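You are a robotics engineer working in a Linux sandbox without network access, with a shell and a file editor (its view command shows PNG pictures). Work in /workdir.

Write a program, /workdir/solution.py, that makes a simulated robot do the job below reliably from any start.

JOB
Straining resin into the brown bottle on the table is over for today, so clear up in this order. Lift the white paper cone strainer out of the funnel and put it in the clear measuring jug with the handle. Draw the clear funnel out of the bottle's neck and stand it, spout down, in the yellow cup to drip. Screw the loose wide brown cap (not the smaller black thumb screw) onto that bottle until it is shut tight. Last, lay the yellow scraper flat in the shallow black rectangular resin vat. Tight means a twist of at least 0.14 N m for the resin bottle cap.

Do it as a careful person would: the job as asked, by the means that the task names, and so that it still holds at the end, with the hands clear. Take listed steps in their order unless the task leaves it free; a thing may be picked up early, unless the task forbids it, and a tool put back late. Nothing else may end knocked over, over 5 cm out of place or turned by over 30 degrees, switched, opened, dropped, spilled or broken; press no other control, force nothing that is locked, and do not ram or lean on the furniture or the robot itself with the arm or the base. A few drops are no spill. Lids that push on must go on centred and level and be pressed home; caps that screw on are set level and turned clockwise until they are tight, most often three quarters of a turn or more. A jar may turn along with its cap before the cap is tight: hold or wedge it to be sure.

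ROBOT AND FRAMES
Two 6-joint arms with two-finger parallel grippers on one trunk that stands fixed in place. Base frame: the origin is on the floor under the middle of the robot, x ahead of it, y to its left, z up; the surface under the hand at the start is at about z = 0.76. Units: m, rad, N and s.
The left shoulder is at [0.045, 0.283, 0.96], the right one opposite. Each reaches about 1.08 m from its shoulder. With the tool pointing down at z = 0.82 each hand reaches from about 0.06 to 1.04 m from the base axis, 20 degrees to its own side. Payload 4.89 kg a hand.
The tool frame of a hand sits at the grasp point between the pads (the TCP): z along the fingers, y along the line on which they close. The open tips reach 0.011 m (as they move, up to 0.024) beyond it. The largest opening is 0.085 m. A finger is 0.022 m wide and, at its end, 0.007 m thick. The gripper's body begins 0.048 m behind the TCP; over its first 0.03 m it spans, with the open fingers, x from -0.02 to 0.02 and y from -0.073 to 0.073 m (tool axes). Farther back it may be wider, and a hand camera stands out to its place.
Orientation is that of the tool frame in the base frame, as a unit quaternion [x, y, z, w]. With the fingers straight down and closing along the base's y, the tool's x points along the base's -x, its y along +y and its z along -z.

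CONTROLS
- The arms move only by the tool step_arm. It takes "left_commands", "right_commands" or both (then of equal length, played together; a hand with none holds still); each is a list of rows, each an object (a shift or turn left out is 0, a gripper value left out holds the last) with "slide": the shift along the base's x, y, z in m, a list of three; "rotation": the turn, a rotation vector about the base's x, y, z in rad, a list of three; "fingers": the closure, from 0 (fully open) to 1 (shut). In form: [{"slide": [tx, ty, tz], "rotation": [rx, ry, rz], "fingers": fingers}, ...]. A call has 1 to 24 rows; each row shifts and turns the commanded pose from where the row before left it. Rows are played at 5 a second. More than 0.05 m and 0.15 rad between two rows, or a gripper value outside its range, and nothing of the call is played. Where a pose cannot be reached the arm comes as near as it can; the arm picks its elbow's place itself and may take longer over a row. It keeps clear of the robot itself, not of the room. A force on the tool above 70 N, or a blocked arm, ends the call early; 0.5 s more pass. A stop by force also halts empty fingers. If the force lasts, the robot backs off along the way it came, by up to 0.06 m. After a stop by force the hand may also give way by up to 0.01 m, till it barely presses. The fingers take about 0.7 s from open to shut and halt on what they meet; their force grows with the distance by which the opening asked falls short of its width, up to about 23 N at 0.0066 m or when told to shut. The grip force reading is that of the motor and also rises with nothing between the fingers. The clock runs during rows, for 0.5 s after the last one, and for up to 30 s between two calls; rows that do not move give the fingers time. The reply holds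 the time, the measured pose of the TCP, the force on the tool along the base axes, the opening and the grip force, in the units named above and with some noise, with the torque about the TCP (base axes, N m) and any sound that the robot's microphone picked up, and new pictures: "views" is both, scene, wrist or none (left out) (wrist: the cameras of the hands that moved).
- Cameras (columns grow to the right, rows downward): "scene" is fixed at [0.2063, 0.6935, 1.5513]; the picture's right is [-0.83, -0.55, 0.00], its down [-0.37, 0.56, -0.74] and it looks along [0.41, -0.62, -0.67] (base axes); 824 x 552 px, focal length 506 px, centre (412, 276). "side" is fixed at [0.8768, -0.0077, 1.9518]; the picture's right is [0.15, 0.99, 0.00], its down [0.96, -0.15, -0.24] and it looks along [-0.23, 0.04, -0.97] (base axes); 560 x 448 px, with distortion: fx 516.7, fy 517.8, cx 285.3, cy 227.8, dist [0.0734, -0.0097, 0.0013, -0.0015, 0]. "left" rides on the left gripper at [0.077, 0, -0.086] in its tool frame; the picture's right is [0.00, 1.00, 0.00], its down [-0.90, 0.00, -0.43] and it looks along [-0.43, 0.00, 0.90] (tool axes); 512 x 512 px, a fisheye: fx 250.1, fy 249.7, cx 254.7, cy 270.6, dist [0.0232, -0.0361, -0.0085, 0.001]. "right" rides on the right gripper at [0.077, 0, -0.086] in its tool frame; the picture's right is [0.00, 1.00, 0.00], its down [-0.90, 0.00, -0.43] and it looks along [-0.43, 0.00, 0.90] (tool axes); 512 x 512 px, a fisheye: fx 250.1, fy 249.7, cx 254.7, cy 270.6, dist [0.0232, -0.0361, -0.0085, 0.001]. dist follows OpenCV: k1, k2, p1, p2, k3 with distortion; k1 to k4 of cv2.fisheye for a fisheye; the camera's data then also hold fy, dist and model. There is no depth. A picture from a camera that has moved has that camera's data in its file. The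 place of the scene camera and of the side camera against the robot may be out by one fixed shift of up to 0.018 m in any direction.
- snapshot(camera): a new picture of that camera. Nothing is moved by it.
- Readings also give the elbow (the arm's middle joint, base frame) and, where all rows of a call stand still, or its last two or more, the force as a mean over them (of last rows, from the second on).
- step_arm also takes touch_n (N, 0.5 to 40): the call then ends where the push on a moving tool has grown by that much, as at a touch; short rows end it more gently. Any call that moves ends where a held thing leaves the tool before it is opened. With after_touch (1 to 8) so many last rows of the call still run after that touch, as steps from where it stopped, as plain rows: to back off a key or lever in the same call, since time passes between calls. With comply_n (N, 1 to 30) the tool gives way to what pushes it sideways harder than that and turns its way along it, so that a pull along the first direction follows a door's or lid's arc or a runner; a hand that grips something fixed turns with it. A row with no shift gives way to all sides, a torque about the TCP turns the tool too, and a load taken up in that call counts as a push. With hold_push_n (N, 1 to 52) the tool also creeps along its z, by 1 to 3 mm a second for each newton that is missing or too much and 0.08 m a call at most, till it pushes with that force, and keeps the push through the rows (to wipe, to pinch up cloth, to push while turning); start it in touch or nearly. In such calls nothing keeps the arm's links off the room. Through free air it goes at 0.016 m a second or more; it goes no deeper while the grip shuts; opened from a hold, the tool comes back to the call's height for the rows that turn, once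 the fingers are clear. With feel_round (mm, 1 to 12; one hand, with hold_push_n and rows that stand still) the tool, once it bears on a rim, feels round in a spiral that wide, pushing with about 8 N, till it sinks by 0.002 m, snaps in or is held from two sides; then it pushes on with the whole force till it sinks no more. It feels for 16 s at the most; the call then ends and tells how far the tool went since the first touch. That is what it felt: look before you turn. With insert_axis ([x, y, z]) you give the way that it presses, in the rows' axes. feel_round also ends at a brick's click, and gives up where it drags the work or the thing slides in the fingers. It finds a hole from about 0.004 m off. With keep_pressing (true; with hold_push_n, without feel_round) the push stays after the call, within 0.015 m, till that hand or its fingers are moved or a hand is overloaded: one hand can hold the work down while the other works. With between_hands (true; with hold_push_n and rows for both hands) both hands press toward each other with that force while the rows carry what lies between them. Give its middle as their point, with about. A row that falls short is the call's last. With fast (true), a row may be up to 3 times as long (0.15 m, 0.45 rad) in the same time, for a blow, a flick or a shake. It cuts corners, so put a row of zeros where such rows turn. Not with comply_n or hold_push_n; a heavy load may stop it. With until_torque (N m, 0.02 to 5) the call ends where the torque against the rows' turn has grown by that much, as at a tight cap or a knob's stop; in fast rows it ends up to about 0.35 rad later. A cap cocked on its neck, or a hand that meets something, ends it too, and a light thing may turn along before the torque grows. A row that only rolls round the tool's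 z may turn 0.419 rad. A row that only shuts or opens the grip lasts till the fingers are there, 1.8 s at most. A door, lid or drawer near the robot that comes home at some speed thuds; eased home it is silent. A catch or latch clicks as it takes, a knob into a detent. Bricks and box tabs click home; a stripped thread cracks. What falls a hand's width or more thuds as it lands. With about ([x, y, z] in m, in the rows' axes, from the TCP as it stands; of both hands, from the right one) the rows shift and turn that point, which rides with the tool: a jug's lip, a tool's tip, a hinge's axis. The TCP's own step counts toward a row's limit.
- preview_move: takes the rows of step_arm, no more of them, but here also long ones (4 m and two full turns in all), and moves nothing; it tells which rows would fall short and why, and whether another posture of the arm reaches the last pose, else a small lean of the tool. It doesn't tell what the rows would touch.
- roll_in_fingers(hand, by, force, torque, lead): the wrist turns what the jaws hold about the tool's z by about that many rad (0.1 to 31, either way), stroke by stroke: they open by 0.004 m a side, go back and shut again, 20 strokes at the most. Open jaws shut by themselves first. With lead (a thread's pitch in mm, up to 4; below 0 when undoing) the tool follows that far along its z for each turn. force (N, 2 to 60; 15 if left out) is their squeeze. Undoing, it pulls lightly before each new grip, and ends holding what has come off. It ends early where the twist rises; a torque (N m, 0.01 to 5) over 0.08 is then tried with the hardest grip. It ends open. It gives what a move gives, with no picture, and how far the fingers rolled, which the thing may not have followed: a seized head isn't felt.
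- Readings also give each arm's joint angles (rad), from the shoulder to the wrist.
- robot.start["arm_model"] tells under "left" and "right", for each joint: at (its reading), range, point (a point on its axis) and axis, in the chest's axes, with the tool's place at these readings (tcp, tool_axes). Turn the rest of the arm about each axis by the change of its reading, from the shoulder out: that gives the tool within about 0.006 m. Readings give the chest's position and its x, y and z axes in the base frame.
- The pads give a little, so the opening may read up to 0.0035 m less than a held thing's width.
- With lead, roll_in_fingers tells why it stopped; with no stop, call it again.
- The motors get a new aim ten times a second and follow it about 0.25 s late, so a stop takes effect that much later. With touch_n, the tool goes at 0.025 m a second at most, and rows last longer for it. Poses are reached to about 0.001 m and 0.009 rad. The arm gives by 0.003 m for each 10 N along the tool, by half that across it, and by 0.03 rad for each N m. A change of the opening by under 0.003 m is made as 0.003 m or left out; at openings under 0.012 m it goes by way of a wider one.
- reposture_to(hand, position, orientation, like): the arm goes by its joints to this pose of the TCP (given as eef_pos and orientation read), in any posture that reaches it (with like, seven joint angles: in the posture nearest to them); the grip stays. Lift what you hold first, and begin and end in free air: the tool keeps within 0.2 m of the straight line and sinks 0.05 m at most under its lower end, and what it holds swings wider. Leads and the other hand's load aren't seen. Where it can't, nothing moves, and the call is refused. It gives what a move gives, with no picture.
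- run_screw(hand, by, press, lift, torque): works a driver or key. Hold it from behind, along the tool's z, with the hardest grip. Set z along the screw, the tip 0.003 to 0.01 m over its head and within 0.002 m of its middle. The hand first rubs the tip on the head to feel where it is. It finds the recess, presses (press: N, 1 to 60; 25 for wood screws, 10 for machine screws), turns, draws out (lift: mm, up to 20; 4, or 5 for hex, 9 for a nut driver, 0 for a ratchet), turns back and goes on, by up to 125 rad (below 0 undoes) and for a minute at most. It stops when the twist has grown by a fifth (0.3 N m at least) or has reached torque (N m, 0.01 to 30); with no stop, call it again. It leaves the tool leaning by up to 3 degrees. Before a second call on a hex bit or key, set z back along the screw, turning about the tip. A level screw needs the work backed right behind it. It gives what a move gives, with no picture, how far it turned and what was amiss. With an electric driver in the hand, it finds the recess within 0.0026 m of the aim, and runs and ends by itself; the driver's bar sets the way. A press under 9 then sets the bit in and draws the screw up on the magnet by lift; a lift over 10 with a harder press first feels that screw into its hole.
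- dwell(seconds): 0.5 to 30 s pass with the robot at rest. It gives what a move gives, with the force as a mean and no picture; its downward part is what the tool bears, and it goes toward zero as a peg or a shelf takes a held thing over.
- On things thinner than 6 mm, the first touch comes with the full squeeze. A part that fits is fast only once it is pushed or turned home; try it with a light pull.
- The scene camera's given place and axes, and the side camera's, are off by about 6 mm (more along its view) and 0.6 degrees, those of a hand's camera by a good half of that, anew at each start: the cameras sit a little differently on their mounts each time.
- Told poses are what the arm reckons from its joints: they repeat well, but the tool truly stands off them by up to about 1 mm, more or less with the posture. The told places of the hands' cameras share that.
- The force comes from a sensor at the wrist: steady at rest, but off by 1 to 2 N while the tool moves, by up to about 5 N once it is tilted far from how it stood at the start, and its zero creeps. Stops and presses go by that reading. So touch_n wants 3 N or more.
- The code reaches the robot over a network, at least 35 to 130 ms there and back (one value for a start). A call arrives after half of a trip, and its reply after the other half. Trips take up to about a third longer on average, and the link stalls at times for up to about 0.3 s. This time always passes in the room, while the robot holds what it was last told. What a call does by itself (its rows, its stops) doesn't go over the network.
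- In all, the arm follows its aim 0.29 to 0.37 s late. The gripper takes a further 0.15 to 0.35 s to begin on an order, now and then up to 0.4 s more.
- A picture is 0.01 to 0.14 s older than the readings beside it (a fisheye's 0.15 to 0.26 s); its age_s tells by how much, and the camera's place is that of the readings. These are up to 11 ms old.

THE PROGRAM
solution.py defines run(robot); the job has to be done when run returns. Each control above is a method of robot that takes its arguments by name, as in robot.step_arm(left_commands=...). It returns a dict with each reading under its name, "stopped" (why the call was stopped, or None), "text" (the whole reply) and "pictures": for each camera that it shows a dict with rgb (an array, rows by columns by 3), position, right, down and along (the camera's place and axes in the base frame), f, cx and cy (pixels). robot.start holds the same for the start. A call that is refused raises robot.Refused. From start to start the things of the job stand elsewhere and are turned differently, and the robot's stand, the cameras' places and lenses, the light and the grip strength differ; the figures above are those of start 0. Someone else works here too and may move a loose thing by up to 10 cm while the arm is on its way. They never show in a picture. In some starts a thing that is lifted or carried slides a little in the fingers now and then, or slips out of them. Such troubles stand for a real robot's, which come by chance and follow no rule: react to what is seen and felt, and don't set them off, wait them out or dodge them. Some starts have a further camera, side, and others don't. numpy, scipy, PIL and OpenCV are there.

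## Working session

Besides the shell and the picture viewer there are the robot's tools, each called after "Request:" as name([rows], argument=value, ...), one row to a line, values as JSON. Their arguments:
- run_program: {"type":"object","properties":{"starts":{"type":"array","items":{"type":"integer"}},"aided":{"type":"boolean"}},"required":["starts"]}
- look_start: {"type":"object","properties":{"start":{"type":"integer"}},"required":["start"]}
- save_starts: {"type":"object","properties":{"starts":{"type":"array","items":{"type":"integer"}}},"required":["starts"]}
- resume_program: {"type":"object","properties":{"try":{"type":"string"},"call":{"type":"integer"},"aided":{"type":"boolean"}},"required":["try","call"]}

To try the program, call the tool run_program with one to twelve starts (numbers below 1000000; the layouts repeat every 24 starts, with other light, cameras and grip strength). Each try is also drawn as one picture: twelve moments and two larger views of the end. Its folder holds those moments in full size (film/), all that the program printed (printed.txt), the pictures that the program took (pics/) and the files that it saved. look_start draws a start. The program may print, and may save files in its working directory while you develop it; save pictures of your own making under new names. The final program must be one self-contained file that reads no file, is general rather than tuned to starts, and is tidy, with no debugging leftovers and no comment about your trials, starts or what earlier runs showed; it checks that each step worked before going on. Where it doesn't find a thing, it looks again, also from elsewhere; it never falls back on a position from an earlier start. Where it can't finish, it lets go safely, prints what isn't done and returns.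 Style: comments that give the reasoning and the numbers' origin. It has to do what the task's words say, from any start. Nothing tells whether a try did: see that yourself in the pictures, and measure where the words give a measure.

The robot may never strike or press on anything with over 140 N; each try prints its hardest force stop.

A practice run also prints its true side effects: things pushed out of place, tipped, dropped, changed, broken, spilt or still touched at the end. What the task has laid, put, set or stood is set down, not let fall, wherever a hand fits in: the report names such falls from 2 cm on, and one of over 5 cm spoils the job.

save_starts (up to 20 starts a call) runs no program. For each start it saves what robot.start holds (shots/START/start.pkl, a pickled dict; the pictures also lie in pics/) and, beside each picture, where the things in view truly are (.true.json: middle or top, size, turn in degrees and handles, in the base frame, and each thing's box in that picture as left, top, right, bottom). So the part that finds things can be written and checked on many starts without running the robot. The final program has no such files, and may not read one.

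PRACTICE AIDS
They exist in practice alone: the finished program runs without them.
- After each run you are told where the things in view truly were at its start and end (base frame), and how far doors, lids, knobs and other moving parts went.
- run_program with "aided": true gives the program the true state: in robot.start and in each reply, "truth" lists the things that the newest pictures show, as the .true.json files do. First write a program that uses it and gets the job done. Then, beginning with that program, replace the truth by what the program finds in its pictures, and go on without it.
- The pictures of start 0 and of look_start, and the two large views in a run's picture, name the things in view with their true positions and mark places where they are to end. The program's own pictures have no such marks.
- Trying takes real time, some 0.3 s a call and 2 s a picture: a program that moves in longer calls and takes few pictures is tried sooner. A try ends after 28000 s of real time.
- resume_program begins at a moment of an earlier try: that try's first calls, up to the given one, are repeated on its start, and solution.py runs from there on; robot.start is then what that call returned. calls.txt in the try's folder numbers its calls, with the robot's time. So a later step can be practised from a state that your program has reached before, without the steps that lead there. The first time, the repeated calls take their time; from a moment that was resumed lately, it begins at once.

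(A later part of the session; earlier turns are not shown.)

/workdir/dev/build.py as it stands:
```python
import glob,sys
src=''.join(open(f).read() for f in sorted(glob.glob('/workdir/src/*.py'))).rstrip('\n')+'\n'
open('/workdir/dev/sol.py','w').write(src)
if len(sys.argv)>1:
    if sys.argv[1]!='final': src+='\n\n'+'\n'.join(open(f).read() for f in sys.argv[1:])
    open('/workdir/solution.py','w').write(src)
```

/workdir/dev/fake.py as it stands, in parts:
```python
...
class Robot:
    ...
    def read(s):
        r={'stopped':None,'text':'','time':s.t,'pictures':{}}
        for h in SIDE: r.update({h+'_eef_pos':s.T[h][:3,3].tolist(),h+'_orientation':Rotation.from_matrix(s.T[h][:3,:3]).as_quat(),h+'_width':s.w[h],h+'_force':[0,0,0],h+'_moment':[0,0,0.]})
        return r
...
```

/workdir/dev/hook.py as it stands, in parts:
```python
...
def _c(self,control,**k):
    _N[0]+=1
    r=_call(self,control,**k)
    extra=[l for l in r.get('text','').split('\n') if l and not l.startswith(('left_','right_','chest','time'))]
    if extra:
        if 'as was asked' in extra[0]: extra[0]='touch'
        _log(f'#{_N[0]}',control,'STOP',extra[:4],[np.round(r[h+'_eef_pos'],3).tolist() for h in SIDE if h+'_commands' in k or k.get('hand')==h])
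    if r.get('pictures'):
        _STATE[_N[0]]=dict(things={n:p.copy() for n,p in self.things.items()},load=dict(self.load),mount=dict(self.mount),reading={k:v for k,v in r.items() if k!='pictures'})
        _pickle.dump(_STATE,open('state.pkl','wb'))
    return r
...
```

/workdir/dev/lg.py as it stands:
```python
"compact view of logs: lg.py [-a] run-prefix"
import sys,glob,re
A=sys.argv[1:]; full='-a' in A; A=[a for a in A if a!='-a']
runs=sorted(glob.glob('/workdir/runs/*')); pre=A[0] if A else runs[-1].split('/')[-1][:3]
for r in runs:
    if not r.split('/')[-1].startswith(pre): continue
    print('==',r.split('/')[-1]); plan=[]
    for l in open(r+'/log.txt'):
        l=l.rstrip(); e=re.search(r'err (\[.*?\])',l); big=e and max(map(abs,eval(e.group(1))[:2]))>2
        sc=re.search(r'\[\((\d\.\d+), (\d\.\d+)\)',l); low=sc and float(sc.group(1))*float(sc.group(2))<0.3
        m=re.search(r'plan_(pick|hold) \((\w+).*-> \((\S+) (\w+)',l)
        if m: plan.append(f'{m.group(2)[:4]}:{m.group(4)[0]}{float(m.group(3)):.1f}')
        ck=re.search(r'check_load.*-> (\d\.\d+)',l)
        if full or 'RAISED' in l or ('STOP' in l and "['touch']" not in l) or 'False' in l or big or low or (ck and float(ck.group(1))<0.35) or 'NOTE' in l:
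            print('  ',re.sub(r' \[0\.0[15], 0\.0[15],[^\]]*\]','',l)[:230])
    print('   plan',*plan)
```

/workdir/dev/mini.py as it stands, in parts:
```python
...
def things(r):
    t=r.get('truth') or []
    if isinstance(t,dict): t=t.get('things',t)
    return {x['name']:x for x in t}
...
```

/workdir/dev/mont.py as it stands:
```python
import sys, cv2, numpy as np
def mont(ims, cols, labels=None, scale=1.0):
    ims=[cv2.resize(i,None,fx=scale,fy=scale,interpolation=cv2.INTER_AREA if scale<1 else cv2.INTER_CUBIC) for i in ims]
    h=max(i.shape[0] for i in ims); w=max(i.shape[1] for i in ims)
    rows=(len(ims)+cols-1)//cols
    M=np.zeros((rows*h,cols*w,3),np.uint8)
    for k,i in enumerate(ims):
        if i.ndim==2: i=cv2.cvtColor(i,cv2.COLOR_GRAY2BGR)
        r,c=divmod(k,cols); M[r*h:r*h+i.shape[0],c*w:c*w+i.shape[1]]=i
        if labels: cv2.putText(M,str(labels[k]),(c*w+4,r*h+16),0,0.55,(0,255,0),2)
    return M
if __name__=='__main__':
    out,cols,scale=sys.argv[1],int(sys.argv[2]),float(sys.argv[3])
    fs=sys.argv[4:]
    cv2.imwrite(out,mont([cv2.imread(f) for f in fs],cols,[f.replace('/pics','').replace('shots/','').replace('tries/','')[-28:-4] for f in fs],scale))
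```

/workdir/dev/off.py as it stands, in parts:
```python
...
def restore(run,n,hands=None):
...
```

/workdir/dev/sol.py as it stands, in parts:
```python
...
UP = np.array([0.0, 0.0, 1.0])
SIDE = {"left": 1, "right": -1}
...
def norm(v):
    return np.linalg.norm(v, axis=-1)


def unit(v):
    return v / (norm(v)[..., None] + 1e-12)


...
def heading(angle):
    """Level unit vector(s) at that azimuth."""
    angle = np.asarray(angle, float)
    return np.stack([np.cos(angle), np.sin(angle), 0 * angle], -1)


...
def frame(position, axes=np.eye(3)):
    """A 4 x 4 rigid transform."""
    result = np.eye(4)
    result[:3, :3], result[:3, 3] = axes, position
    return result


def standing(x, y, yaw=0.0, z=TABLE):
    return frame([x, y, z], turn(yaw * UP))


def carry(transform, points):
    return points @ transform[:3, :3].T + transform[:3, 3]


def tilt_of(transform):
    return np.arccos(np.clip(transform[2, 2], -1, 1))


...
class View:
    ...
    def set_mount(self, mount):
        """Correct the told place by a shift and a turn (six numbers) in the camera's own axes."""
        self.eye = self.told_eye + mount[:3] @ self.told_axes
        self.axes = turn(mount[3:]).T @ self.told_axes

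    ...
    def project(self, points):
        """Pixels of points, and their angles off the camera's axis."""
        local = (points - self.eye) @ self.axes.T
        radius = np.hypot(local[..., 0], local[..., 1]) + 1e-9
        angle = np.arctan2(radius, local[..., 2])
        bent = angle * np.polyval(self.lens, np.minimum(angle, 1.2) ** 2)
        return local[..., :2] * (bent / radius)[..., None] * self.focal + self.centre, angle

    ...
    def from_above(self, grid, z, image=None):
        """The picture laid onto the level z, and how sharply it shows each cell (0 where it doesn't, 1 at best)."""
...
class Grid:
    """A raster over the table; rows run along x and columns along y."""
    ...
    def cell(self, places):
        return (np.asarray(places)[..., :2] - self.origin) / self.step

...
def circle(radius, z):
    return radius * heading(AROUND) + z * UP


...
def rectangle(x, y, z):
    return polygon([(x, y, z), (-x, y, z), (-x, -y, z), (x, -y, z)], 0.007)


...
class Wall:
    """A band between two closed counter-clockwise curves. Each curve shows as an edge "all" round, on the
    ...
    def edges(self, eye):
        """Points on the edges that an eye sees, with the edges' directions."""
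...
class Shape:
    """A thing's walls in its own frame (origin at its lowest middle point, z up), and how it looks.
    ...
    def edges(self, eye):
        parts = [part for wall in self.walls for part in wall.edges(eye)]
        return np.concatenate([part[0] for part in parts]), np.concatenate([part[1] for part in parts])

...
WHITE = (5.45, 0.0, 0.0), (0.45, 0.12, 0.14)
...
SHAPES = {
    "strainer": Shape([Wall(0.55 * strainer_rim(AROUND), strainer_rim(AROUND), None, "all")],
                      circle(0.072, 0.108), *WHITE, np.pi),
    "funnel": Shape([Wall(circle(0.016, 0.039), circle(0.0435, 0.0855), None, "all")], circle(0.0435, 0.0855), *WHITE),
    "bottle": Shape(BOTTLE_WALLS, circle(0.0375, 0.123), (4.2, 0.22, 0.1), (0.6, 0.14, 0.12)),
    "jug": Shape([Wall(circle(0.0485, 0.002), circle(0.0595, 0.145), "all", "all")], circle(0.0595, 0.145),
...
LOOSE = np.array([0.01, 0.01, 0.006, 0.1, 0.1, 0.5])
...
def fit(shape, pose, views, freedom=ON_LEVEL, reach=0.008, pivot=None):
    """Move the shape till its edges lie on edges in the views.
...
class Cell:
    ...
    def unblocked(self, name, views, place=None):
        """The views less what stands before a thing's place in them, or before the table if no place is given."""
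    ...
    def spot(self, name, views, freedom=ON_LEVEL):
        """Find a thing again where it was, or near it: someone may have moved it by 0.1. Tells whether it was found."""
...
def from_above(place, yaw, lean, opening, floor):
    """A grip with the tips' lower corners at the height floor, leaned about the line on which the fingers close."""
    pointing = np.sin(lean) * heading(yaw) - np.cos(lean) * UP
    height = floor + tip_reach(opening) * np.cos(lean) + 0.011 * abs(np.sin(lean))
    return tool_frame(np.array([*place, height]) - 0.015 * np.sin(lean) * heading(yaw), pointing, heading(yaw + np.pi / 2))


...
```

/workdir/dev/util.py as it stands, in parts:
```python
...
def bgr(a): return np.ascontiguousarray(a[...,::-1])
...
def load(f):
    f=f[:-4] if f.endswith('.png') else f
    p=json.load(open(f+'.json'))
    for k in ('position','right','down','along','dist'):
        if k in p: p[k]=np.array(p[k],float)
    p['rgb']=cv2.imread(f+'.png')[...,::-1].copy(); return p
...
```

```bash
cd /workdir; sed -i "s/if l and not l.startswith(('left_','right_','chest','time'))\]/if l and 'joints allow' not in l and not l.startswith(('left_','right_','chest','time'))]/" dev/hook.py
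sed -i "s/        l=l.rstrip(); e=/        if 'joints allow' in l: continue\n        l=l.rstrip(); e=/" dev/lg.py
python dev/lg.py 018 | head -60 | cut -c1-200; echo; grep -v 'joints allow' runs/018_start6/log.txt | tail -22 | cut -c1-160;  grep 'as much' runs/018_start6/log.txt | rev | cut -c1-30 | rev
```

```text
== 018_start1
   #15 t54 funnel_seated () -> False [0.885, 0.983] 0.00
   #30 t86 spot (funnel) -> True funnel [0.741, 0.12, 0.894] tilt 4 yaw -0 | err [-1, 3, 3] tilt 5 yaw -49.0 [(0.76, 0.94), (0.46, 0.94)]
   #73 roll_in_fingers STOP ['fingers rolled: 7.837', 'strokes: 5', 'stopped: the twist at the wrist rose to the torque asked for'] [[0.735, 0.117, 0.94]]
   #75 t217 spot (cap) -> True cap [0.733, 0.12, 0.913] tilt 1 yaw 0 | err [-1, 3, 3] tilt 0 yaw -178.0 [(0.78, 0.91), (0.53, 0.55)]
   #88 t247 spot (vat) -> True vat [0.723, -0.272, 0.76] tilt 0 yaw 47 | err [3, 0, 1] tilt 0 yaw 47.0 [(0.71, 0.67), (0.63, 0.67)]
   #93 t255 spot (scraper) -> True scraper [0.725, -0.269, 0.765] tilt 0 yaw -133 | err [4, 2, 3] tilt 0 yaw -133.0 [(0.52, 0.61), (0.51, 0.62)]
   plan stra:l0.1 funn:l0.0 cap:r0.6 left:l9.4 righ:r3.3 scra:r0.3
== 018_start2
   #28 t82 spot (funnel) -> True funnel [0.659, 0.131, 0.889] tilt 3 yaw -0 | err [1, 6, -3] tilt 3 yaw -80.0 [(0.78, 0.76), (0.67, 0.76)]
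   #33 grasp (right funnel [0.668, 0.086, 0.979, 0.329, 0.062, 0.525]) RAISED Trouble('the fingers missed the funnel')
   #33 move_funnel () RAISED Trouble('the fingers missed the funnel')
   plan stra:r0.2 funn:r0.0
== 018_start3
   #17 t58 check_load (left) -> 0.653 strainer [0.815, 0.068, 1.001] tilt 3 yaw 36 | err [-3, 1, 2] tilt 3 yaw -144.0 w 0.0015
   #21 t71 spot (jug) -> True jug [0.669, 0.502, 0.76] tilt 0 yaw -0 | err [-3, 2, 0] tilt 0 yaw -165.0 [(0.57, 0.82), (0.56, 0.82)]
   #26 t81 spot (strainer) -> True strainer [0.672, 0.505, 0.825] tilt 1 yaw 22 | err [0, 3, -1] tilt 5 yaw -145.0 [(0.45, 0.96), (0.44, 0.96)]
   #28 t87 spot (funnel) -> True funnel [0.811, 0.067, 0.897] tilt 4 yaw 0 | err [-4, 5, 6] tilt 3 yaw -142.0 [(0.93, 0.87), (0.65, 0.86)]
   #33 t96 check_load (left) -> 0.729 funnel [0.812, 0.068, 0.955] tilt 4 yaw 0 | err [-3, 3, 4] tilt 5 yaw -145.0 w 0.0045
   #35 t100 check_load (left) -> 0.668 funnel [0.66, 0.066, 0.882] tilt 0 yaw -0 | err [-3, 2, 4] tilt 3 yaw -146.0 w 0.0045
   #35 t100 spot (cup) -> True cup [0.656, 0.067, 0.76] tilt 0 yaw -0 | err [-3, 2, 0] tilt 0 yaw 150.0 [(0.9, 0.76)]
   #40 t110 spot (funnel) -> True funnel [0.656, 0.07, 0.798] tilt 1 yaw -0 | err [-4, 4, 6] tilt 2 yaw -145.0 [(0.83, 0.88), (0.54, 0.87)]
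   #72 t181 spot (cap) -> True cap [0.81, 0.066, 0.915] tilt 0 yaw -0 | err [-1, 0, 0] tilt 0 yaw -90.0 [(0.48, 0.59), (0.25, 0.56)]
   #74 roll_in_fingers STOP ['fingers rolled: 7.889', 'strokes: 5', 'stopped: the twist at the wrist rose to the torque asked for'] [[0.812, 0.065, 0.941]]
   #76 t227 spot (cap) -> True cap [0.809, 0.068, 0.913] tilt 1 yaw 0 | err [-3, 1, 3] tilt 0 yaw -178.0 [(0.78, 0.56), (0.31, 0.69)]
   #89 t260 spot (vat) -> True vat [0.823, -0.494, 0.76] tilt 0 yaw -0 | err [-62, -187, 1] tilt 0 yaw 5.0 [(0.47, 0.81), (0.44, 0.83)]
   #89 bring (right) RAISED Trouble("the scraper can't be brought to the vat")
   #89 lay_scraper () RAISED Trouble("the scraper can't be brought to the vat")
   plan stra:l0.1 funn:l0.0 cap:r1.0 left:l13.4 righ:r3.3 scra:r0.4
== 018_start4
   #16 t56 funnel_seated () -> False [0.903, 1.006] 0.58
   #24 t77 spot (jug) -> False jug [0.624, 0.416, 0.76] tilt 0 yaw 0 | err [-1, 1, 0] tilt 0 yaw -82.0 [(0.15, 0.49), (0.21, 0.33)]
   #24 bring (left) RAISED Trouble('the jug is not where it was')
   #24 move_strainer () RAISED Trouble('the jug is not where it was')
   plan stra:l0.2
== 018_start5
   #20 t66 check_load (left) -> 0.506 strainer [0.504, 0.238, 0.928] tilt 0 yaw 18 | err [1, 3, 5] tilt 4 yaw -163.0 w 0.0017
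   #34 t94 spot (cup) -> True cup [0.639, 0.097, 0.76] tilt 0 yaw 0 | err [-4, -2, 0] tilt 0 yaw -160.0 [(0.73, 0.45), (0.25, 0.37)]
   #39 t103 spot (funnel) -> True funnel [0.637, 0.094, 0.796] tilt 2 yaw -0 | err [-3, -1, 4] tilt 5 yaw -166.0 [(0.76, 0.89), (0.69, 0.88)]
   #49 t127 spot (bottle) -> True bottle [0.755, 0.1, 0.76] tilt 0 yaw -0 | err [1, 2, 0] tilt 0 yaw 154.0 [(0.39, 0.71), (0.36, 0.71)]
   #70 roll_in_fingers STOP ['fingers rolled: 7.889', 'strokes: 5', 'stopped: the twist at the wrist rose to the torque asked for'] [[0.75, 0.097, 0.94]]
   #82 grasp (right scraper [0.684, -0.094, 0.786, 0.888, 0.0, -0.0]) RAISED Trouble('the fingers missed the scraper')
   #82 lay_scraper () RAISED Trouble('the fingers missed the scraper')
   plan stra:l0.1 funn:l0.2 cap:r0.5 left:l112.6 righ:r4.2 scra:r0.2
== 018_start6
   #35 t96 spot (cup) -> True cup [0.56, -0.018, 0.76] tilt 0 yaw -0 | err [-4, 0, 0] tilt 0 yaw -52.0 [(0.93, 0.89), (0.92, 0.89)]
   #40 t105 spot (funnel) -> True funnel [0.557, -0.01, 0.797] tilt 4 yaw 18 | err [-5, 1, 5] tilt 6 yaw -132.0 [(0.83, 0.92), (0.69, 0.95)]
   #50 t129 check_load (right) -> 0.717 cap [0.901, 0.052, 0.952] tilt 2 yaw -0 | err [2, 3, -1] tilt 1 yaw -90.0 w 0.0428
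   #86 set_cap () RAISED Trouble('the cap does not go over the neck')
   plan stra:l0.1 funn:l0.1 cap:r1.9

#40 t105 spot (funnel [0.01, 0.01, 0.006, 0.1, 0.1, 0.5]) -> True funnel [0.557, -0.01, 0.797] tilt 4 yaw 18 | err [-5, 1, 5] tilt 6 yaw -132.0 [(0.83, 0.92), (
#40 t105 move_funnel () -> None  
#40 t105 plan_pick (cap .) -> (1.850 right .)  
#43 t114 spot (cap [0.05, 0.05, 0.0, 0.0, 0.0, 1.0]) -> True cap [0.929, -0.088, 0.76] tilt 0 yaw 0 | err [0, 1, 0] tilt 0 yaw -90.0 [(0.76, 0.82), (0.27, 0.65)
#46 t120 grasp (right cap [0.924, -0.092, 0.787, 0.628, 0.45, -0.0]) -> None w 0.0428 
#48 t123 check_load (right) -> 0.719 cap [0.929, -0.086, 0.799] tilt 1 yaw 0 | err [0, 2, 0] tilt 0 yaw -90.0 w 0.0428 
#50 t129 check_load (right) -> 0.717 cap [0.901, 0.052, 0.952] tilt 2 yaw -0 | err [2, 3, -1] tilt 1 yaw -90.0 w 0.0428 
#50 t129 spot (bottle) -> True bottle [0.897, 0.057, 0.76] tilt 0 yaw 0 | err [1, 2, 0] tilt 0 yaw 165.0 [(0.6, 0.77), (0.28, 0.78)] 
#51 t131 bring (right) -> [0.891, 0.051, 0.941, 0.631, 0.429, 0.002]  
#52 t134 watch (left [0.897, 0.057, 0.93]) -> None  
#53 t135 neck_from_cap () -> [-0.0013, -0.0015, 0.0]  
#55 t137 neck_from_cap () -> [-0.0007, 0.0007, 0.0]  
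#57 t139 neck_from_cap () -> [-0.0001, -0.0003, 0.0]  
#61 t145 neck_from_cap () -> [-0.0001, -0.0004, 0.0]  
#65 t150 neck_from_cap () -> [0.0006, 0.0008, 0.0]  
#67 t152 neck_from_cap () -> [0.0, -0.0004, 0.0]  
#71 t158 neck_from_cap () -> [0.0001, -0.0009, 0.0]  
#73 t159 neck_from_cap () -> [-0.0007, 0.0007, 0.0]  
#75 t161 neck_from_cap () -> [0.0006, 0.0001, 0.0]  
#79 t167 neck_from_cap () -> [0.0001, -0.0003, 0.0]  
#83 t172 neck_from_cap () -> [0.0001, -0.0004, 0.0]  
#86 set_cap () RAISED Trouble('the cap does not go over the neck')bash: rev: command not found
bash: rev: command not found
```

```bash
cd /workdir; cat >> dev/off.py <<'E'
TN={'strainer':'paint strainer','funnel':'funnel','cup':'plastic cup','jug':'measuring jug','bottle':'grey resin bottle','cap':'resin bottle cap','vat':'resin vat','scraper':'plastic scraper'}
def truth_of(j): return {x['name']:x for x in j.reading.get('truth') or []}
def ov(v,name,pose,size=400,pad=1.25,focus=None):
    "overlay with the mask's outline; focus: (point, radius)"
    sh=SHAPES[name]
    px=v.project(carry(pose,sh.points) if focus is None else focus[0]+focus[1]*np.r_[np.eye(3),-np.eye(3)])[0]; c=(px.max(0)+px.min(0))/2; h=max(np.ptp(px,axis=0).max()/2*pad,12); s=size/(2*h)
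    A=np.array([[s,0,size/2-s*c[0]],[0,s,size/2-s*c[1]]]); im=cv2.warpAffine(U.bgr(v.rgb),A,(size,size),flags=cv2.INTER_CUBIC); im=(255*(im/255)**0.8).astype(np.uint8)
    m=cv2.warpAffine(v.clear,A,(size,size),flags=cv2.INTER_NEAREST); cv2.drawContours(im,cv2.findContours(1-m,cv2.RETR_LIST,cv2.CHAIN_APPROX_NONE)[0],-1,(255,0,255))
    P=v.project(carry(pose,sh.edges(carry(np.linalg.inv(pose),v.eye))[0]))[0]
    for p in P@A[:,:2].T+A[:,2]: cv2.circle(im,tuple((p*8).round().astype(int)),10,(0,255,0),-1,cv2.LINE_AA,3)
    return im
def sheet(ims,n=4):
    while len(ims)%n: ims.append(ims[0]*0)
    cv2.imwrite('/workdir/out/m1.png',np.vstack([np.hstack(ims[i:i+n]) for i in range(0,len(ims),n)]))
E
cat > /tmp/t.py <<'E'
exec(open('/workdir/dev/off.py').read())
j,V=restore('018_start6',57); T=truth_of(j); print(T['resin bottle cap']['centre'],T['grey resin bottle']['centre'],j.mount); ims=[]
for v in V:
    for n in ('cap','bottle'):
        u=j.unblocked(n,[v],j.things[n]); p,s=fit(SHAPES[n],j.things[n],u,np.array([0.005,0.005,0.002,1e-5,1e-5,1e-5]),0.005); print(v.hand,n,p[:3,3].round(4),round(s,2),v.eye.round(3))
        ims.append(ov(u[0],n,p,400,1,(np.array([.896,.055,.935]),0.045)))
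j,V=restore('018_start2',28); u=j.unblocked('funnel',V,j.things['funnel']); print(truth_of(j)['funnel'],j.things['funnel'][:3,3])
p,s=fit(SHAPES['funnel'],j.things['funnel'],u,LOOSE); ims.append(ov(u[0],'funnel',p)); print(p[:3,3],s); j.spot('funnel',V,LOOSE); ims.append(ov(u[0],'funnel',j.things['funnel']))
j,V=restore('018_start4',24); u=j.unblocked('jug',V,j.things['jug']); ims.append(ov(u[0],'jug',j.things['jug']))
j,V=restore('018_start3',89); u=j.unblocked('vat',V,j.things['vat']); ims.append(ov(u[0],'vat',j.things['vat']))
sheet(ims)
E
python /tmp/t.py
```

```text
[0.894, 0.053, 0.965] [0.896, 0.055, 0.844] {'left': array([ 0.0026392 , -0.00155984, -0.00305872,  0.00268985,  0.00059684,
        0.0022705 ]), 'right': array([ 0.00129552,  0.00107924, -0.00369408,  0.00075184,  0.00225556,
        0.00389227])}
left cap [0.8954 0.0559 0.953 ] 0.0 [0.756 0.303 1.009]
left bottle [0.8961 0.0542 0.7605] 0.7 [0.756 0.303 1.009]
right cap [0.8957 0.0561 0.9524] 0.69 [ 0.802 -0.013  1.031]
right bottle [0.8969 0.0567 0.7601] 0.58 [ 0.802 -0.013  1.031]
{'name': 'funnel', 'centre': [0.656, 0.12, 0.934], 'size': [0.097, 0.088, 0.086], 'yaw': -80.0, 'tilt': 3, 'foot_top_z': [0.888, 0.98]} [0.65499906 0.12401615 0.891     ]
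[0.6588664  0.13126433 0.8885765 ] 0.7776536345481873
```

View /workdir/out/m1.png

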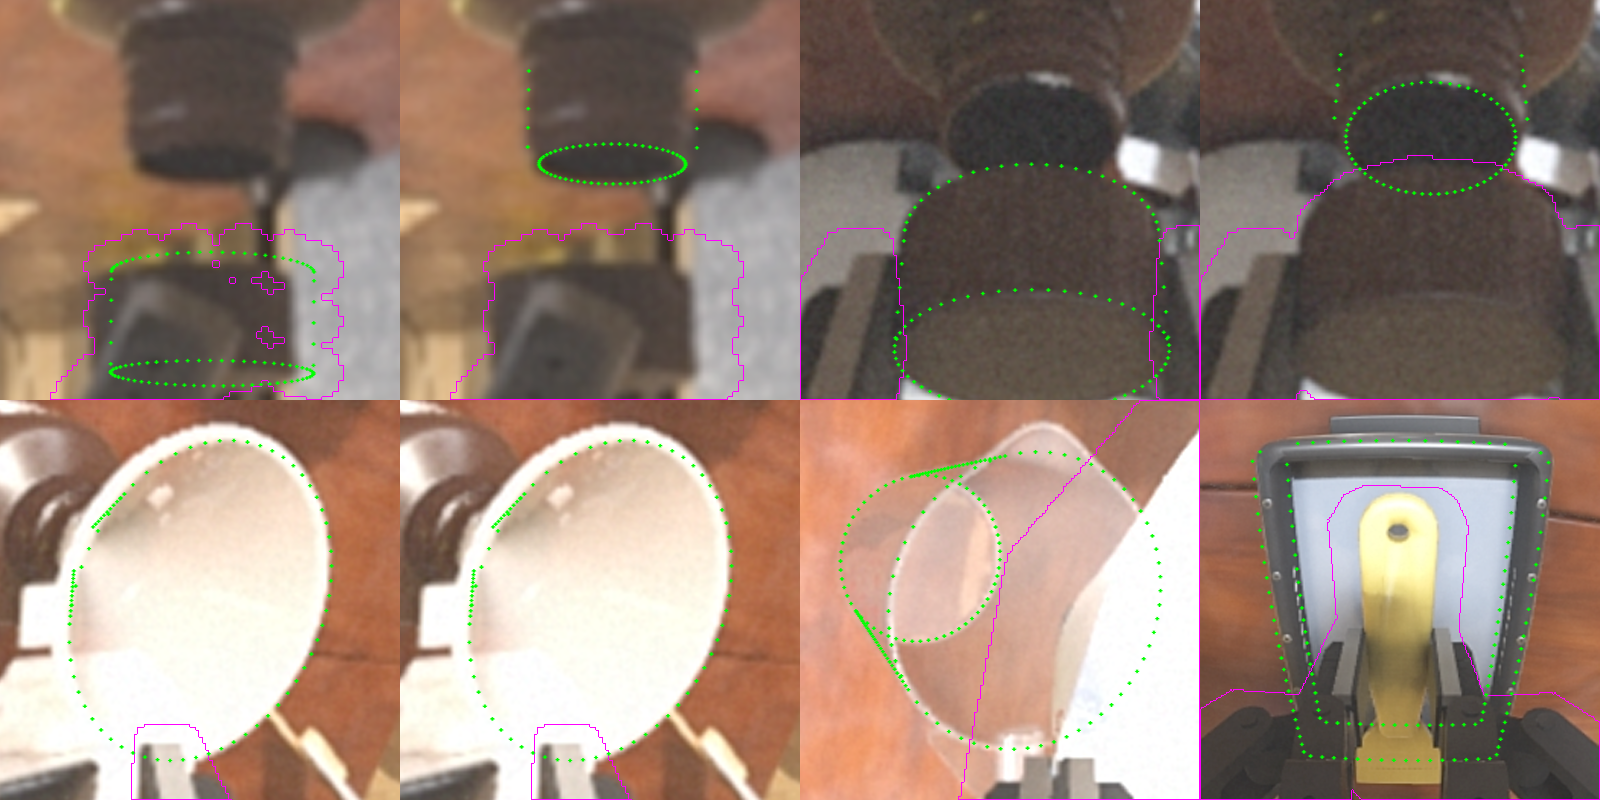

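```bash
cd /workdir; cat > dev/mount_check.py <<'E'
exec(open('/workdir/dev/off.py').read())
def all_views(run):
    S=pickle.load(open(f'/workdir/runs/{run}/state.pkl','rb')); out=[]
    for n in sorted(S):
        j,V=restore(run,n); out+=[(n,j,v) for v in V]
    return out
def true_mount(run,verbose=False):
    obs={h:[] for h in SIDE}; AV=all_views(run); M=AV[-1][1].mount
    for n,j,v in AV:
        T=truth_of(j)
        for name in ('cup','cap','scraper','bottle','vat'):
            t=T.get(TN[name])
            if not t or abs(t['foot_top_z'][0]-0.76)>0.0015: continue
            if name=='bottle' and (n<40 or j.load['left'] or j.load['right']): continue
            if name=='cup' and 'funnel' in j.things and j.things['funnel'][2,3]<0.85: continue
            p=standing(*t['centre'][:2],np.radians(t['yaw'])); u=j.unblocked(name,[v],p); q,s=fit(SHAPES[name],p,u,reach=0.006)
            z=SHAPES[name].points[:,2].mean()*UP if name!='bottle' else 0.15*UP
            if s>0.55 and norm(p[:3,3]-v.eye)<0.55 and norm(q[:3,3]-p[:3,3])<0.008: obs[v.hand].append((v,v.project(q[:3,3]+z)[0],p[:3,3]+z,name,n))
    R={}
    for h in SIDE:
        def f(m):
            r=[]
            for v,px,P,_,_ in obs[h]:
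                v.set_mount(m); r.append((v.project(P)[0]-px)*norm(P-v.eye)/250*1000)
            return np.r_[np.ravel(r),m/np.r_[[0.004]*3,[0.008]*3]*0.5]
        r=least_squares(f,M[h],loss='soft_l1',x_scale=0.001); R[h]=r.x
        C=np.sqrt(np.diag(np.linalg.inv(r.jac.T@r.jac)))*0.6
        print(run,h,len(obs[h]),'cal',(M[h]*1000).round(1),'d',((r.x-M[h])*1000).round(1),'+-',(C*1000).round(1),'rms',f(M[h])[:-6].std().round(2),f(r.x)[:-6].std().round(2))
    return R
if __name__=='__main__':
    for r in sys.argv[1:]: pickle.dump(true_mount(r),open(f'/workdir/runs/{r}/true_mount.pkl','wb'))
E
(python dev/mount_check.py 018_start1 018_start2 018_start3 > /tmp/a.txt 2>&1 & sleep 1; python dev/mount_check.py 018_start4 018_start5 018_start6 015_start0 > /tmp/b.txt 2>&1; wait); cat /tmp/a.txt /tmp/b.txt | tail -30
```

```text
018_start1 left 23 cal [-0.2 -0.8 -1.7  5.8 -0.2  2.2] d [ 0.6  1.6 -0.8  4.  -3.2  1.4] +- [0.7 0.6 0.5 1.4 1.8 0.8] rms 1.19 0.98
018_start1 right 34 cal [ 1.6 -1.  -0.9  0.9 -1.3 -3.7] d [-1.4 -1.2  0.2 -2.1  3.   3.4] +- [0.3 0.4 0.3 1.3 0.9 0.9] rms 1.3 1.14
018_start2 left 4 cal [-0.8 -3.2  1.6 -4.6  3.   1. ] d [ 0.6  3.6 -0.5  9.1  2.9 -6.7] +- [2.9 3.1 1.9 6.8 6.1 4.7] rms 1.19 0.38
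018_start2 right 19 cal [-0.6 -1.5 -6.   3.1  1.7  3.7] d [ 1.  -2.2 -0.6 -3.6 -0.4 -1.1] +- [1.  0.7 0.5 1.8 2.1 1.2] rms 1.27 1.11
018_start3 left 19 cal [ 1.2  1.5 -5.2 -5.  -3.7 -1.1] d [-1.4  0.9  2.   4.3  0.3  0.3] +- [0.8 1.2 0.6 3.1 2.2 1.4] rms 1.56 1.38
018_start3 right 26 cal [ 3.  -1.9 -3.9 -1.3  2.1 -1.5] d [-0.6 -0.7  0.2  1.4  0.4  2. ] +- [0.4 0.3 0.3 1.1 1.2 0.8] rms 0.87 0.76
018_start4 left 4 cal [ 1.3  3.5 -4.1 -1.5 -4.7 -3.7] d [-3.1  4.4 -2.1  6.7  9.1  0.6] +- [2.5 2.8 1.8 5.8 6.4 4.2] rms 1.7 0.43
018_start4 right 15 cal [ 2.1 -2.  -9.2 -5.3 -2.5 -0.2] d [-0.9  0.6 -0.1  4.1  0.3  2.3] +- [1.  0.4 0.4 1.4 1.6 2.3] rms 1.26 1.19
018_start5 left 23 cal [  1.1  -1.7   3.8 -11.3   8.4   3. ] d [-0.3 -0.4  0.5  0.3  2.9 -1.1] +- [0.8 0.8 0.5 2.1 1.9 1.2] rms 1.46 1.35
018_start5 right 23 cal [ 2.   0.1 -4.5 -1.9 -2.2 -1.4] d [-1.   0.  -0.4  1.7  2.3  2.7] +- [0.5 0.5 0.4 1.5 1.2 1.1] rms 1.0 0.81
018_start6 left 12 cal [ 2.6 -1.6 -3.1  2.7  0.6  2.3] d [-6.9  2.4  0.3  4.  14.5  4.5] +- [1.3 1.3 1.3 3.9 2.7 2.1] rms 1.57 1.11
018_start6 right 24 cal [ 1.3  1.1 -3.7  0.8  2.3  3.9] d [-1.  -1.2 -1.6 -1.7  2.5  4.4] +- [0.6 0.5 0.4 1.7 1.5 1. ] rms 1.37 0.72
015_start0 left 14 cal [ 0.7 -0.1 -1.6 -5.3  2.8 -5.5] d [ 0.3 -0.   1.6  4.  -2.   1. ] +- [0.6 0.7 0.5 1.7 1.9 1. ] rms 0.96 0.67
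015_start0 right 13 cal [ 3.1  0.9  5.4  0.1 10.3 -3.1] d [-1.2  3.   0.8  5.7  2.   0.6] +- [0.8 1.6 0.7 3.8 1.5 1.8] rms 1.12 0.91
```

```bash
cd /workdir; grep -v "joints allow" runs/018_start2/log.txt | tail -5 | cut -c1-200; grep -h "grasp (.* funnel" runs/01*/log.txt | cut -c1-140; grep -v "joints allow" runs/018_start5/log.txt | grep -i scraper | tail -4| cut -c1-200; tail -8 runs/018_start5/calls.txt; ls runs/018_start2/film runs/018_start5/film
cat > /tmp/t.py <<'E'
exec(open('/workdir/dev/off.py').read())
ims=[]
for r in ('018_start1','018_start2','018_start3','018_start5','018_start6','015_start0'):
    S=pickle.load(open(f'runs/{r}/state.pkl','rb'))
    n=[k for k in sorted(S) if S[k]['things'].get('strainer',np.eye(4))[2,3]<0.85 and S[k]['things']['funnel'][2,3]>0.88][1]
    j,V=restore(r,n); t=truth_of(j)['funnel']; v=V[0]; c=np.array(t['centre'])-0.0045*heading(np.radians(t['yaw']))
    g=Grid((c[0]-0.06,c[0]+0.06,c[1]-0.06,c[1]+0.06),0.0003); im=v.from_above(g,0.977,U.bgr(v.rgb))[0].copy()
    for rr in (0.04,0.044):
        for p in g.cell(c+circle(rr,0)): cv2.circle(im,tuple(p[::-1].round().astype(int)),1,(0,160,0),-1)
    cv2.putText(im,f"{r} tilt{t['tilt']}",(5,15),0,0.5,(255,0,0)); ims.append(im[:400,:400])
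sheet(ims,3)
E
python /tmp/t.py
```

```text
#26 t76 move_strainer () -> None  
#26 t76 plan_pick (funnel .) -> (0.005 right .)  
#28 t82 spot (funnel [0.01, 0.01, 0.006, 0.1, 0.1, 0.5]) -> True funnel [0.659, 0.131, 0.889] tilt 3 yaw -0 | err [1, 6, -3] tilt 3 yaw -80.0 [(0.78, 0.76), (0.67, 0.76)] 
#33 grasp (right funnel [0.668, 0.086, 0.979, 0.329, 0.062, 0.525]) RAISED Trouble('the fingers missed the funnel')
#33 move_funnel () RAISED Trouble('the fingers missed the funnel')
#31 t89 grasp (left funnel [0.845, 0.078, 0.983, -0.001, 0.006, -0.559]) -> None w 0.0031 
#33 t92 grasp (left funnel [0.721, 0.078, 0.984, -0.297, 0.07, 0.537]) -> None w 0.0043 
#33 grasp (right funnel [0.668, 0.086, 0.979, 0.329, 0.062, 0.525]) RAISED Trouble('the fingers missed the funnel')
#31 t93 grasp (left funnel [0.81, 0.119, 0.985, -0.003, 0.013, -0.59]) -> None w 0.0048 
#30 t86 grasp (left funnel [0.741, 0.056, 0.984, -0.32, -0.023, 0.49]) -> None w 0.0043 
#30 t85 grasp (left funnel [0.881, 0.099, 0.98, 0.306, 0.028, -0.58]) -> None w 0.0040 
#75 t218 plan_pick (scraper .) -> (0.205 right .)  
#77 t224 spot (scraper [0.05, 0.05, 0.0, 0.0, 0.0, 1.0]) -> True scraper [0.693, -0.083, 0.76] tilt 0 yaw -129 | err [0, 0, 0] tilt 0 yaw -129.0 [(0.95, 0.53)] 
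#82 grasp (right scraper [0.684, -0.094, 0.786, 0.888, 0.0, -0.0]) RAISED Trouble('the fingers missed the scraper')
#82 lay_scraper () RAISED Trouble('the fingers missed the scraper')
75 218.3 s step_arm
76 222.8 s step_arm
77 223.7 s step_arm
78 225.0 s step_arm
79 228.2 s step_arm
80 229.7 s step_arm
81 231.2 s step_arm
82 232.9 s step_arm
runs/018_start2/film:
00_0s.png
01_7s.png
02_15s.png
03_37s.png
04_43s.png
05_49s.png
06_55s.png
07_61s.png
08_66s.png
09_82s.png
10_87s.png
11_91s.png

runs/018_start5/film:
00_0s.png
01_15s.png
02_40s.png
03_61s.png
04_73s.png
05_85s.png
06_99s.png
07_113s.png
08_126s.png
09_151s.png
10_210s.png
11_233s.pngTraceback (most recent call last):
  File "/tmp/t.py", line 5, in <module>
    n=[k for k in sorted(S) if S[k]['things'].get('strainer',np.eye(4))[2,3]<0.85 and S[k]['things']['funnel'][2,3]>0.88][1]
                                                                                      ~~~~~~~~~~~~~~^^^^^^^^^^
KeyError: 'funnel'
```

View /workdir/out/m1.png

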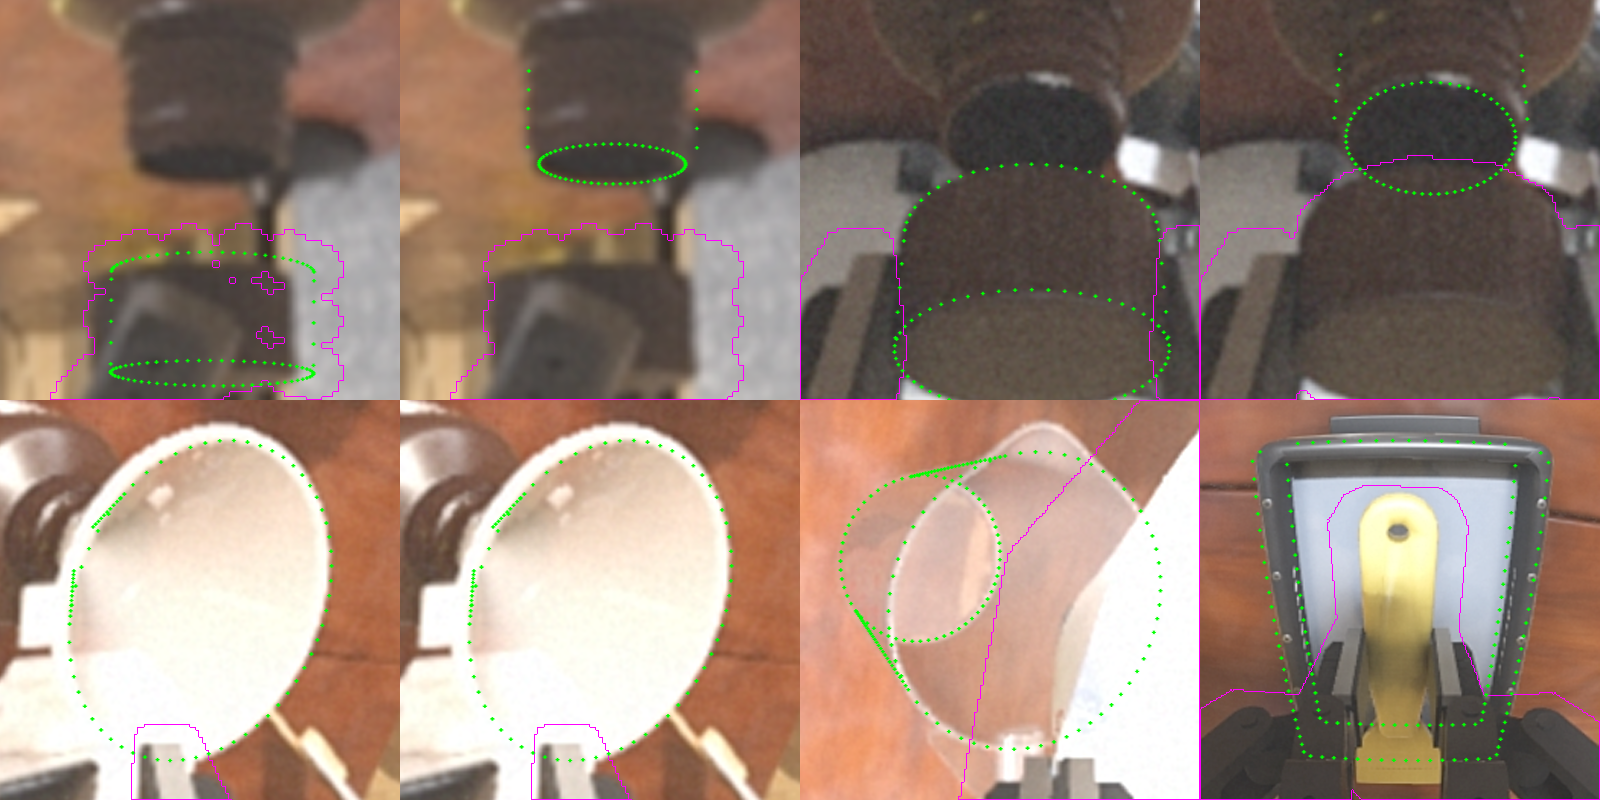

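```bash
cd /workdir; cat > /tmp/t.py <<'E'
exec(open('/workdir/dev/off.py').read())
def flat(r,n,name,z,marks,w=0.06,hand=None):
    j,V=restore(r,n); t=truth_of(j)[TN[name]]; v=V[0]; yaw=np.radians(t['yaw']); c=np.array(t['centre'])-{'funnel':0.0045,'jug':0.0145}.get(name,0)*heading(yaw)
    s=2*w/400; u,tt=np.meshgrid(np.arange(400)*s-w,w-np.arange(400)*s); P=carry(standing(*c[:2],yaw,z),np.dstack([u,tt,0*u]))
    im=cv2.remap(U.bgr(v.rgb),v.project(P)[0].astype(np.float32),None,cv2.INTER_CUBIC)
    for m in marks:
        for p in m[::2]: cv2.circle(im,(int(round((p[0]+w)/s)),int(round((w-p[1])/s))),1,(0,200,0),-1)
    e=carry(np.linalg.inv(standing(*c[:2],yaw,z)),v.eye); cv2.putText(im,f"{r[4:]} {name} z{z} eye{e.round(2)}",(3,12),0,0.4,(255,0,0)); return im
print(truth_of(restore('018_start3',89)[0])['resin vat'])
ims=[]
for r,n in (('018_start3',89),('018_start1',88)):
    ims+=[flat(r,n,'vat',0.764,[rectangle(0.076,0.048,0)],0.1),flat(r,n,'vat',0.787,[rectangle(0.081,0.054,0)],0.1)]
for r,n in (('018_start2',28),('018_start3',28),('018_start6',27),('018_start1',30)): ims.append(flat(r,n,'funnel',0.977,[circle(0.0435,0)]))
for r,n in (('018_start6',35),('018_start5',34)): ims.append(flat(r,n,'cup',0.86,[circle(0.0365,0)],0.05))
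for r,n in (('018_start4',24),('018_start3',21)): ims.append(flat(r,n,'jug',0.905,[circle(0.0595,0)],0.09))
sheet(ims)
E
python /tmp/t.py && echo ok
```

```text
{'name': 'resin vat', 'centre': [0.885, -0.307, 0.773], 'size': [0.181, 0.11, 0.027], 'yaw': 5.0, 'tilt': 0, 'foot_top_z': [0.76, 0.787]}
ok
```

View /workdir/out/m1.png

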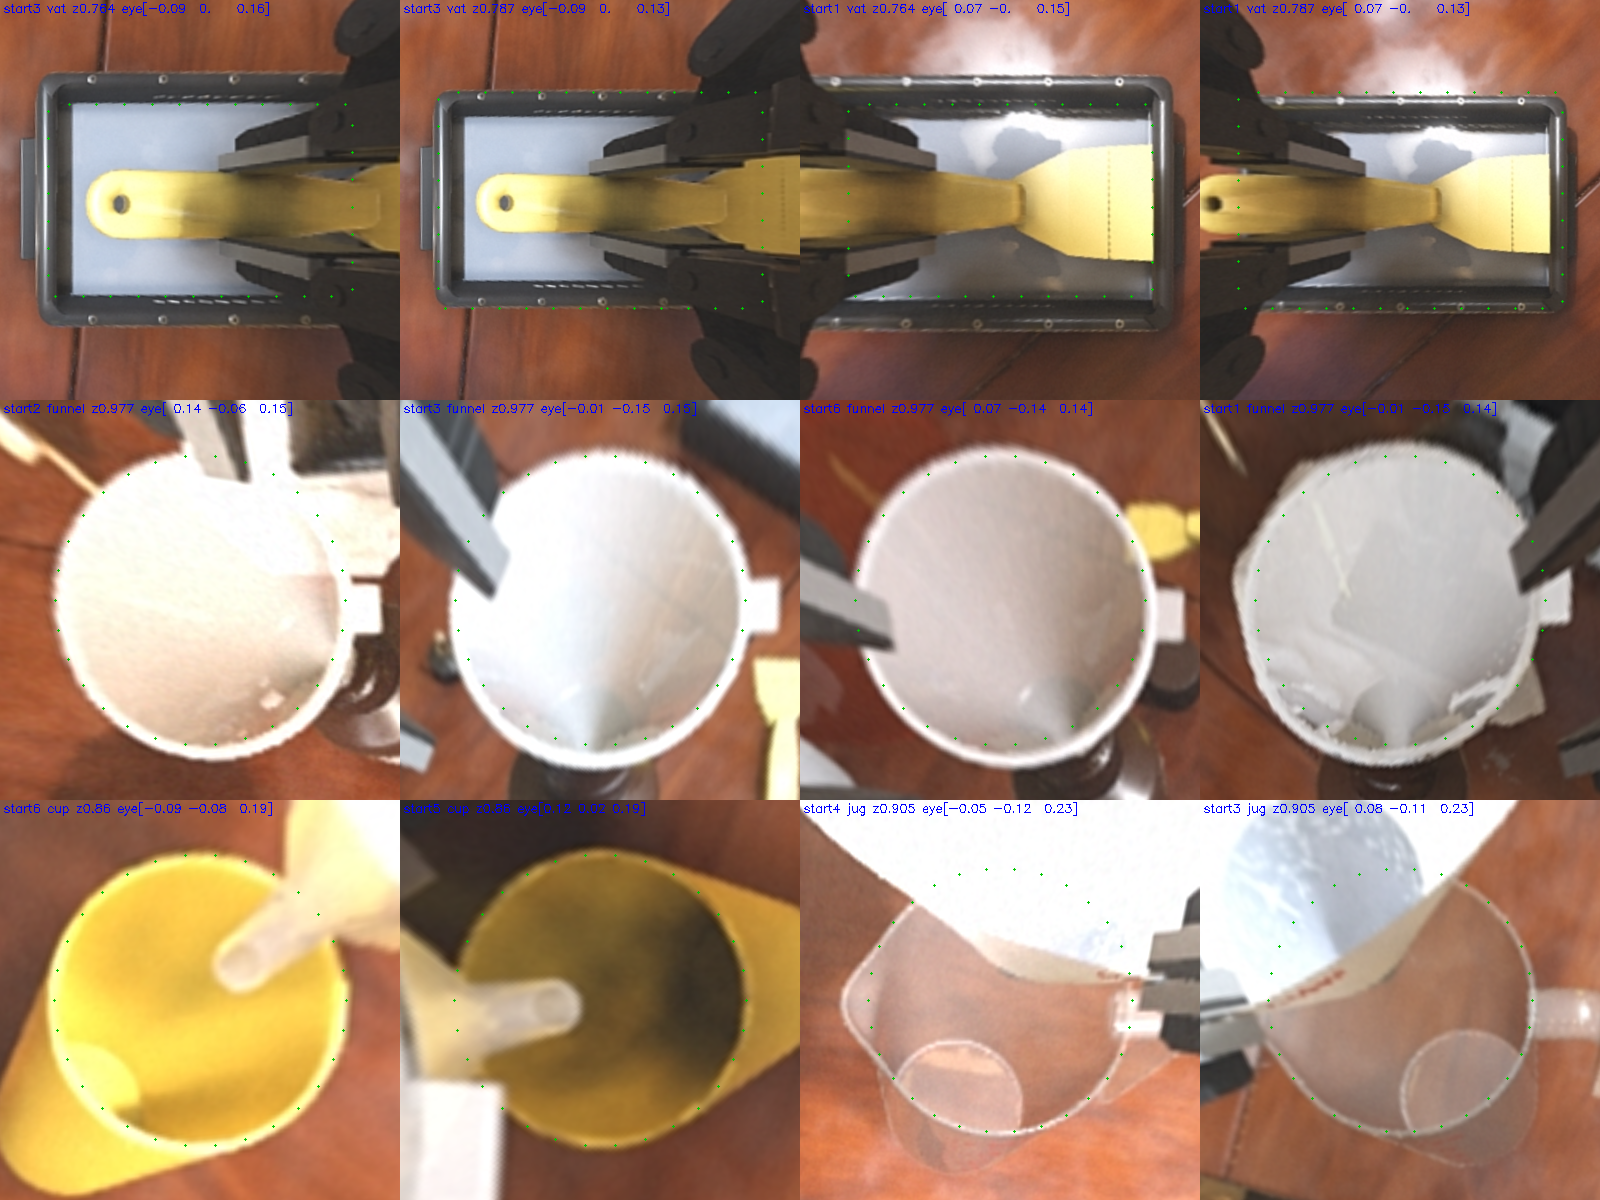

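```bash
cd /workdir; cp -r src /tmp/src_v1; cat > /tmp/t.py <<'E'
exec(open('/workdir/dev/mount_check.py').read().split("if __name__")[0])
D=[]
for r in ('018_start1','018_start2','018_start3','018_start5','018_start6','015_start0'):
    for n,j,v in all_views(r):
        t=truth_of(j).get('funnel')
        if not t or 'funnel' not in j.things or j.things['strainer'][2,3]>0.85: continue
        if norm(np.array(t['centre'])-v.eye)>0.3: continue
        c=np.array(t['centre'])-0.0045*heading(np.radians(t['yaw'])); p=frame(c-0.043*UP); D.append((j.unblocked('funnel',[v],p),p,t['tilt']))
print(len(D))
def sh(r,lo,hi,rc=0.042): return Shape([Wall(circle(0.016,0.039),circle(rc,0.083),None,None),Wall(circle(r,lo),circle(r,hi),'near','far',False)],circle(0.0435,0.0855),*WHITE)
def ev(s):
    E=[]
    for V,p,tl in D:
        q,sp=fit(s,p,V,LOOSE); e=carry(q,0.043*UP)-carry(p,0.043*UP); u=unit((V[0].eye-p[:3,3])*[1,1,0]); E.append((sp,e@u*1000,e[2]*1000,norm(e)*1000,abs(np.degrees(tilt_of(q))-tl)))
    return np.mean(E,0).round(2),np.std(E,0)[1:3].round(1)
print('old',ev(SHAPES['funnel']))
for r in (0.044,0.045):
    for lo,hi in ((0.080,0.0855),(0.082,0.0855),(0.084,0.0855)): print(r,lo,hi,ev(sh(r,lo,hi)))
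E
python /tmp/t.py
```

```text
47
old (array([0.58, 0.87, 2.79, 3.63, 1.83]), array([1.9, 2.7]))
0.044 0.08 0.0855 (array([0.57, 0.95, 2.54, 3.21, 1.92]), array([1.5, 2. ]))
0.044 0.082 0.0855 (array([0.58, 0.95, 2.45, 3.1 , 1.84]), array([1.4, 2. ]))
0.044 0.084 0.0855 (array([0.59, 0.84, 2.33, 3.02, 1.91]), array([1.6, 2.1]))
0.045 0.08 0.0855 (array([0.58, 0.34, 1.14, 1.84, 1.93]), array([1.3, 1.2]))
0.045 0.082 0.0855 (array([0.57, 0.39, 1.08, 1.72, 1.77]), array([1.1, 1.1]))
0.045 0.084 0.0855 (array([0.58, 0.33, 1.03, 1.74, 1.77]), array([1.3, 1. ]))
```

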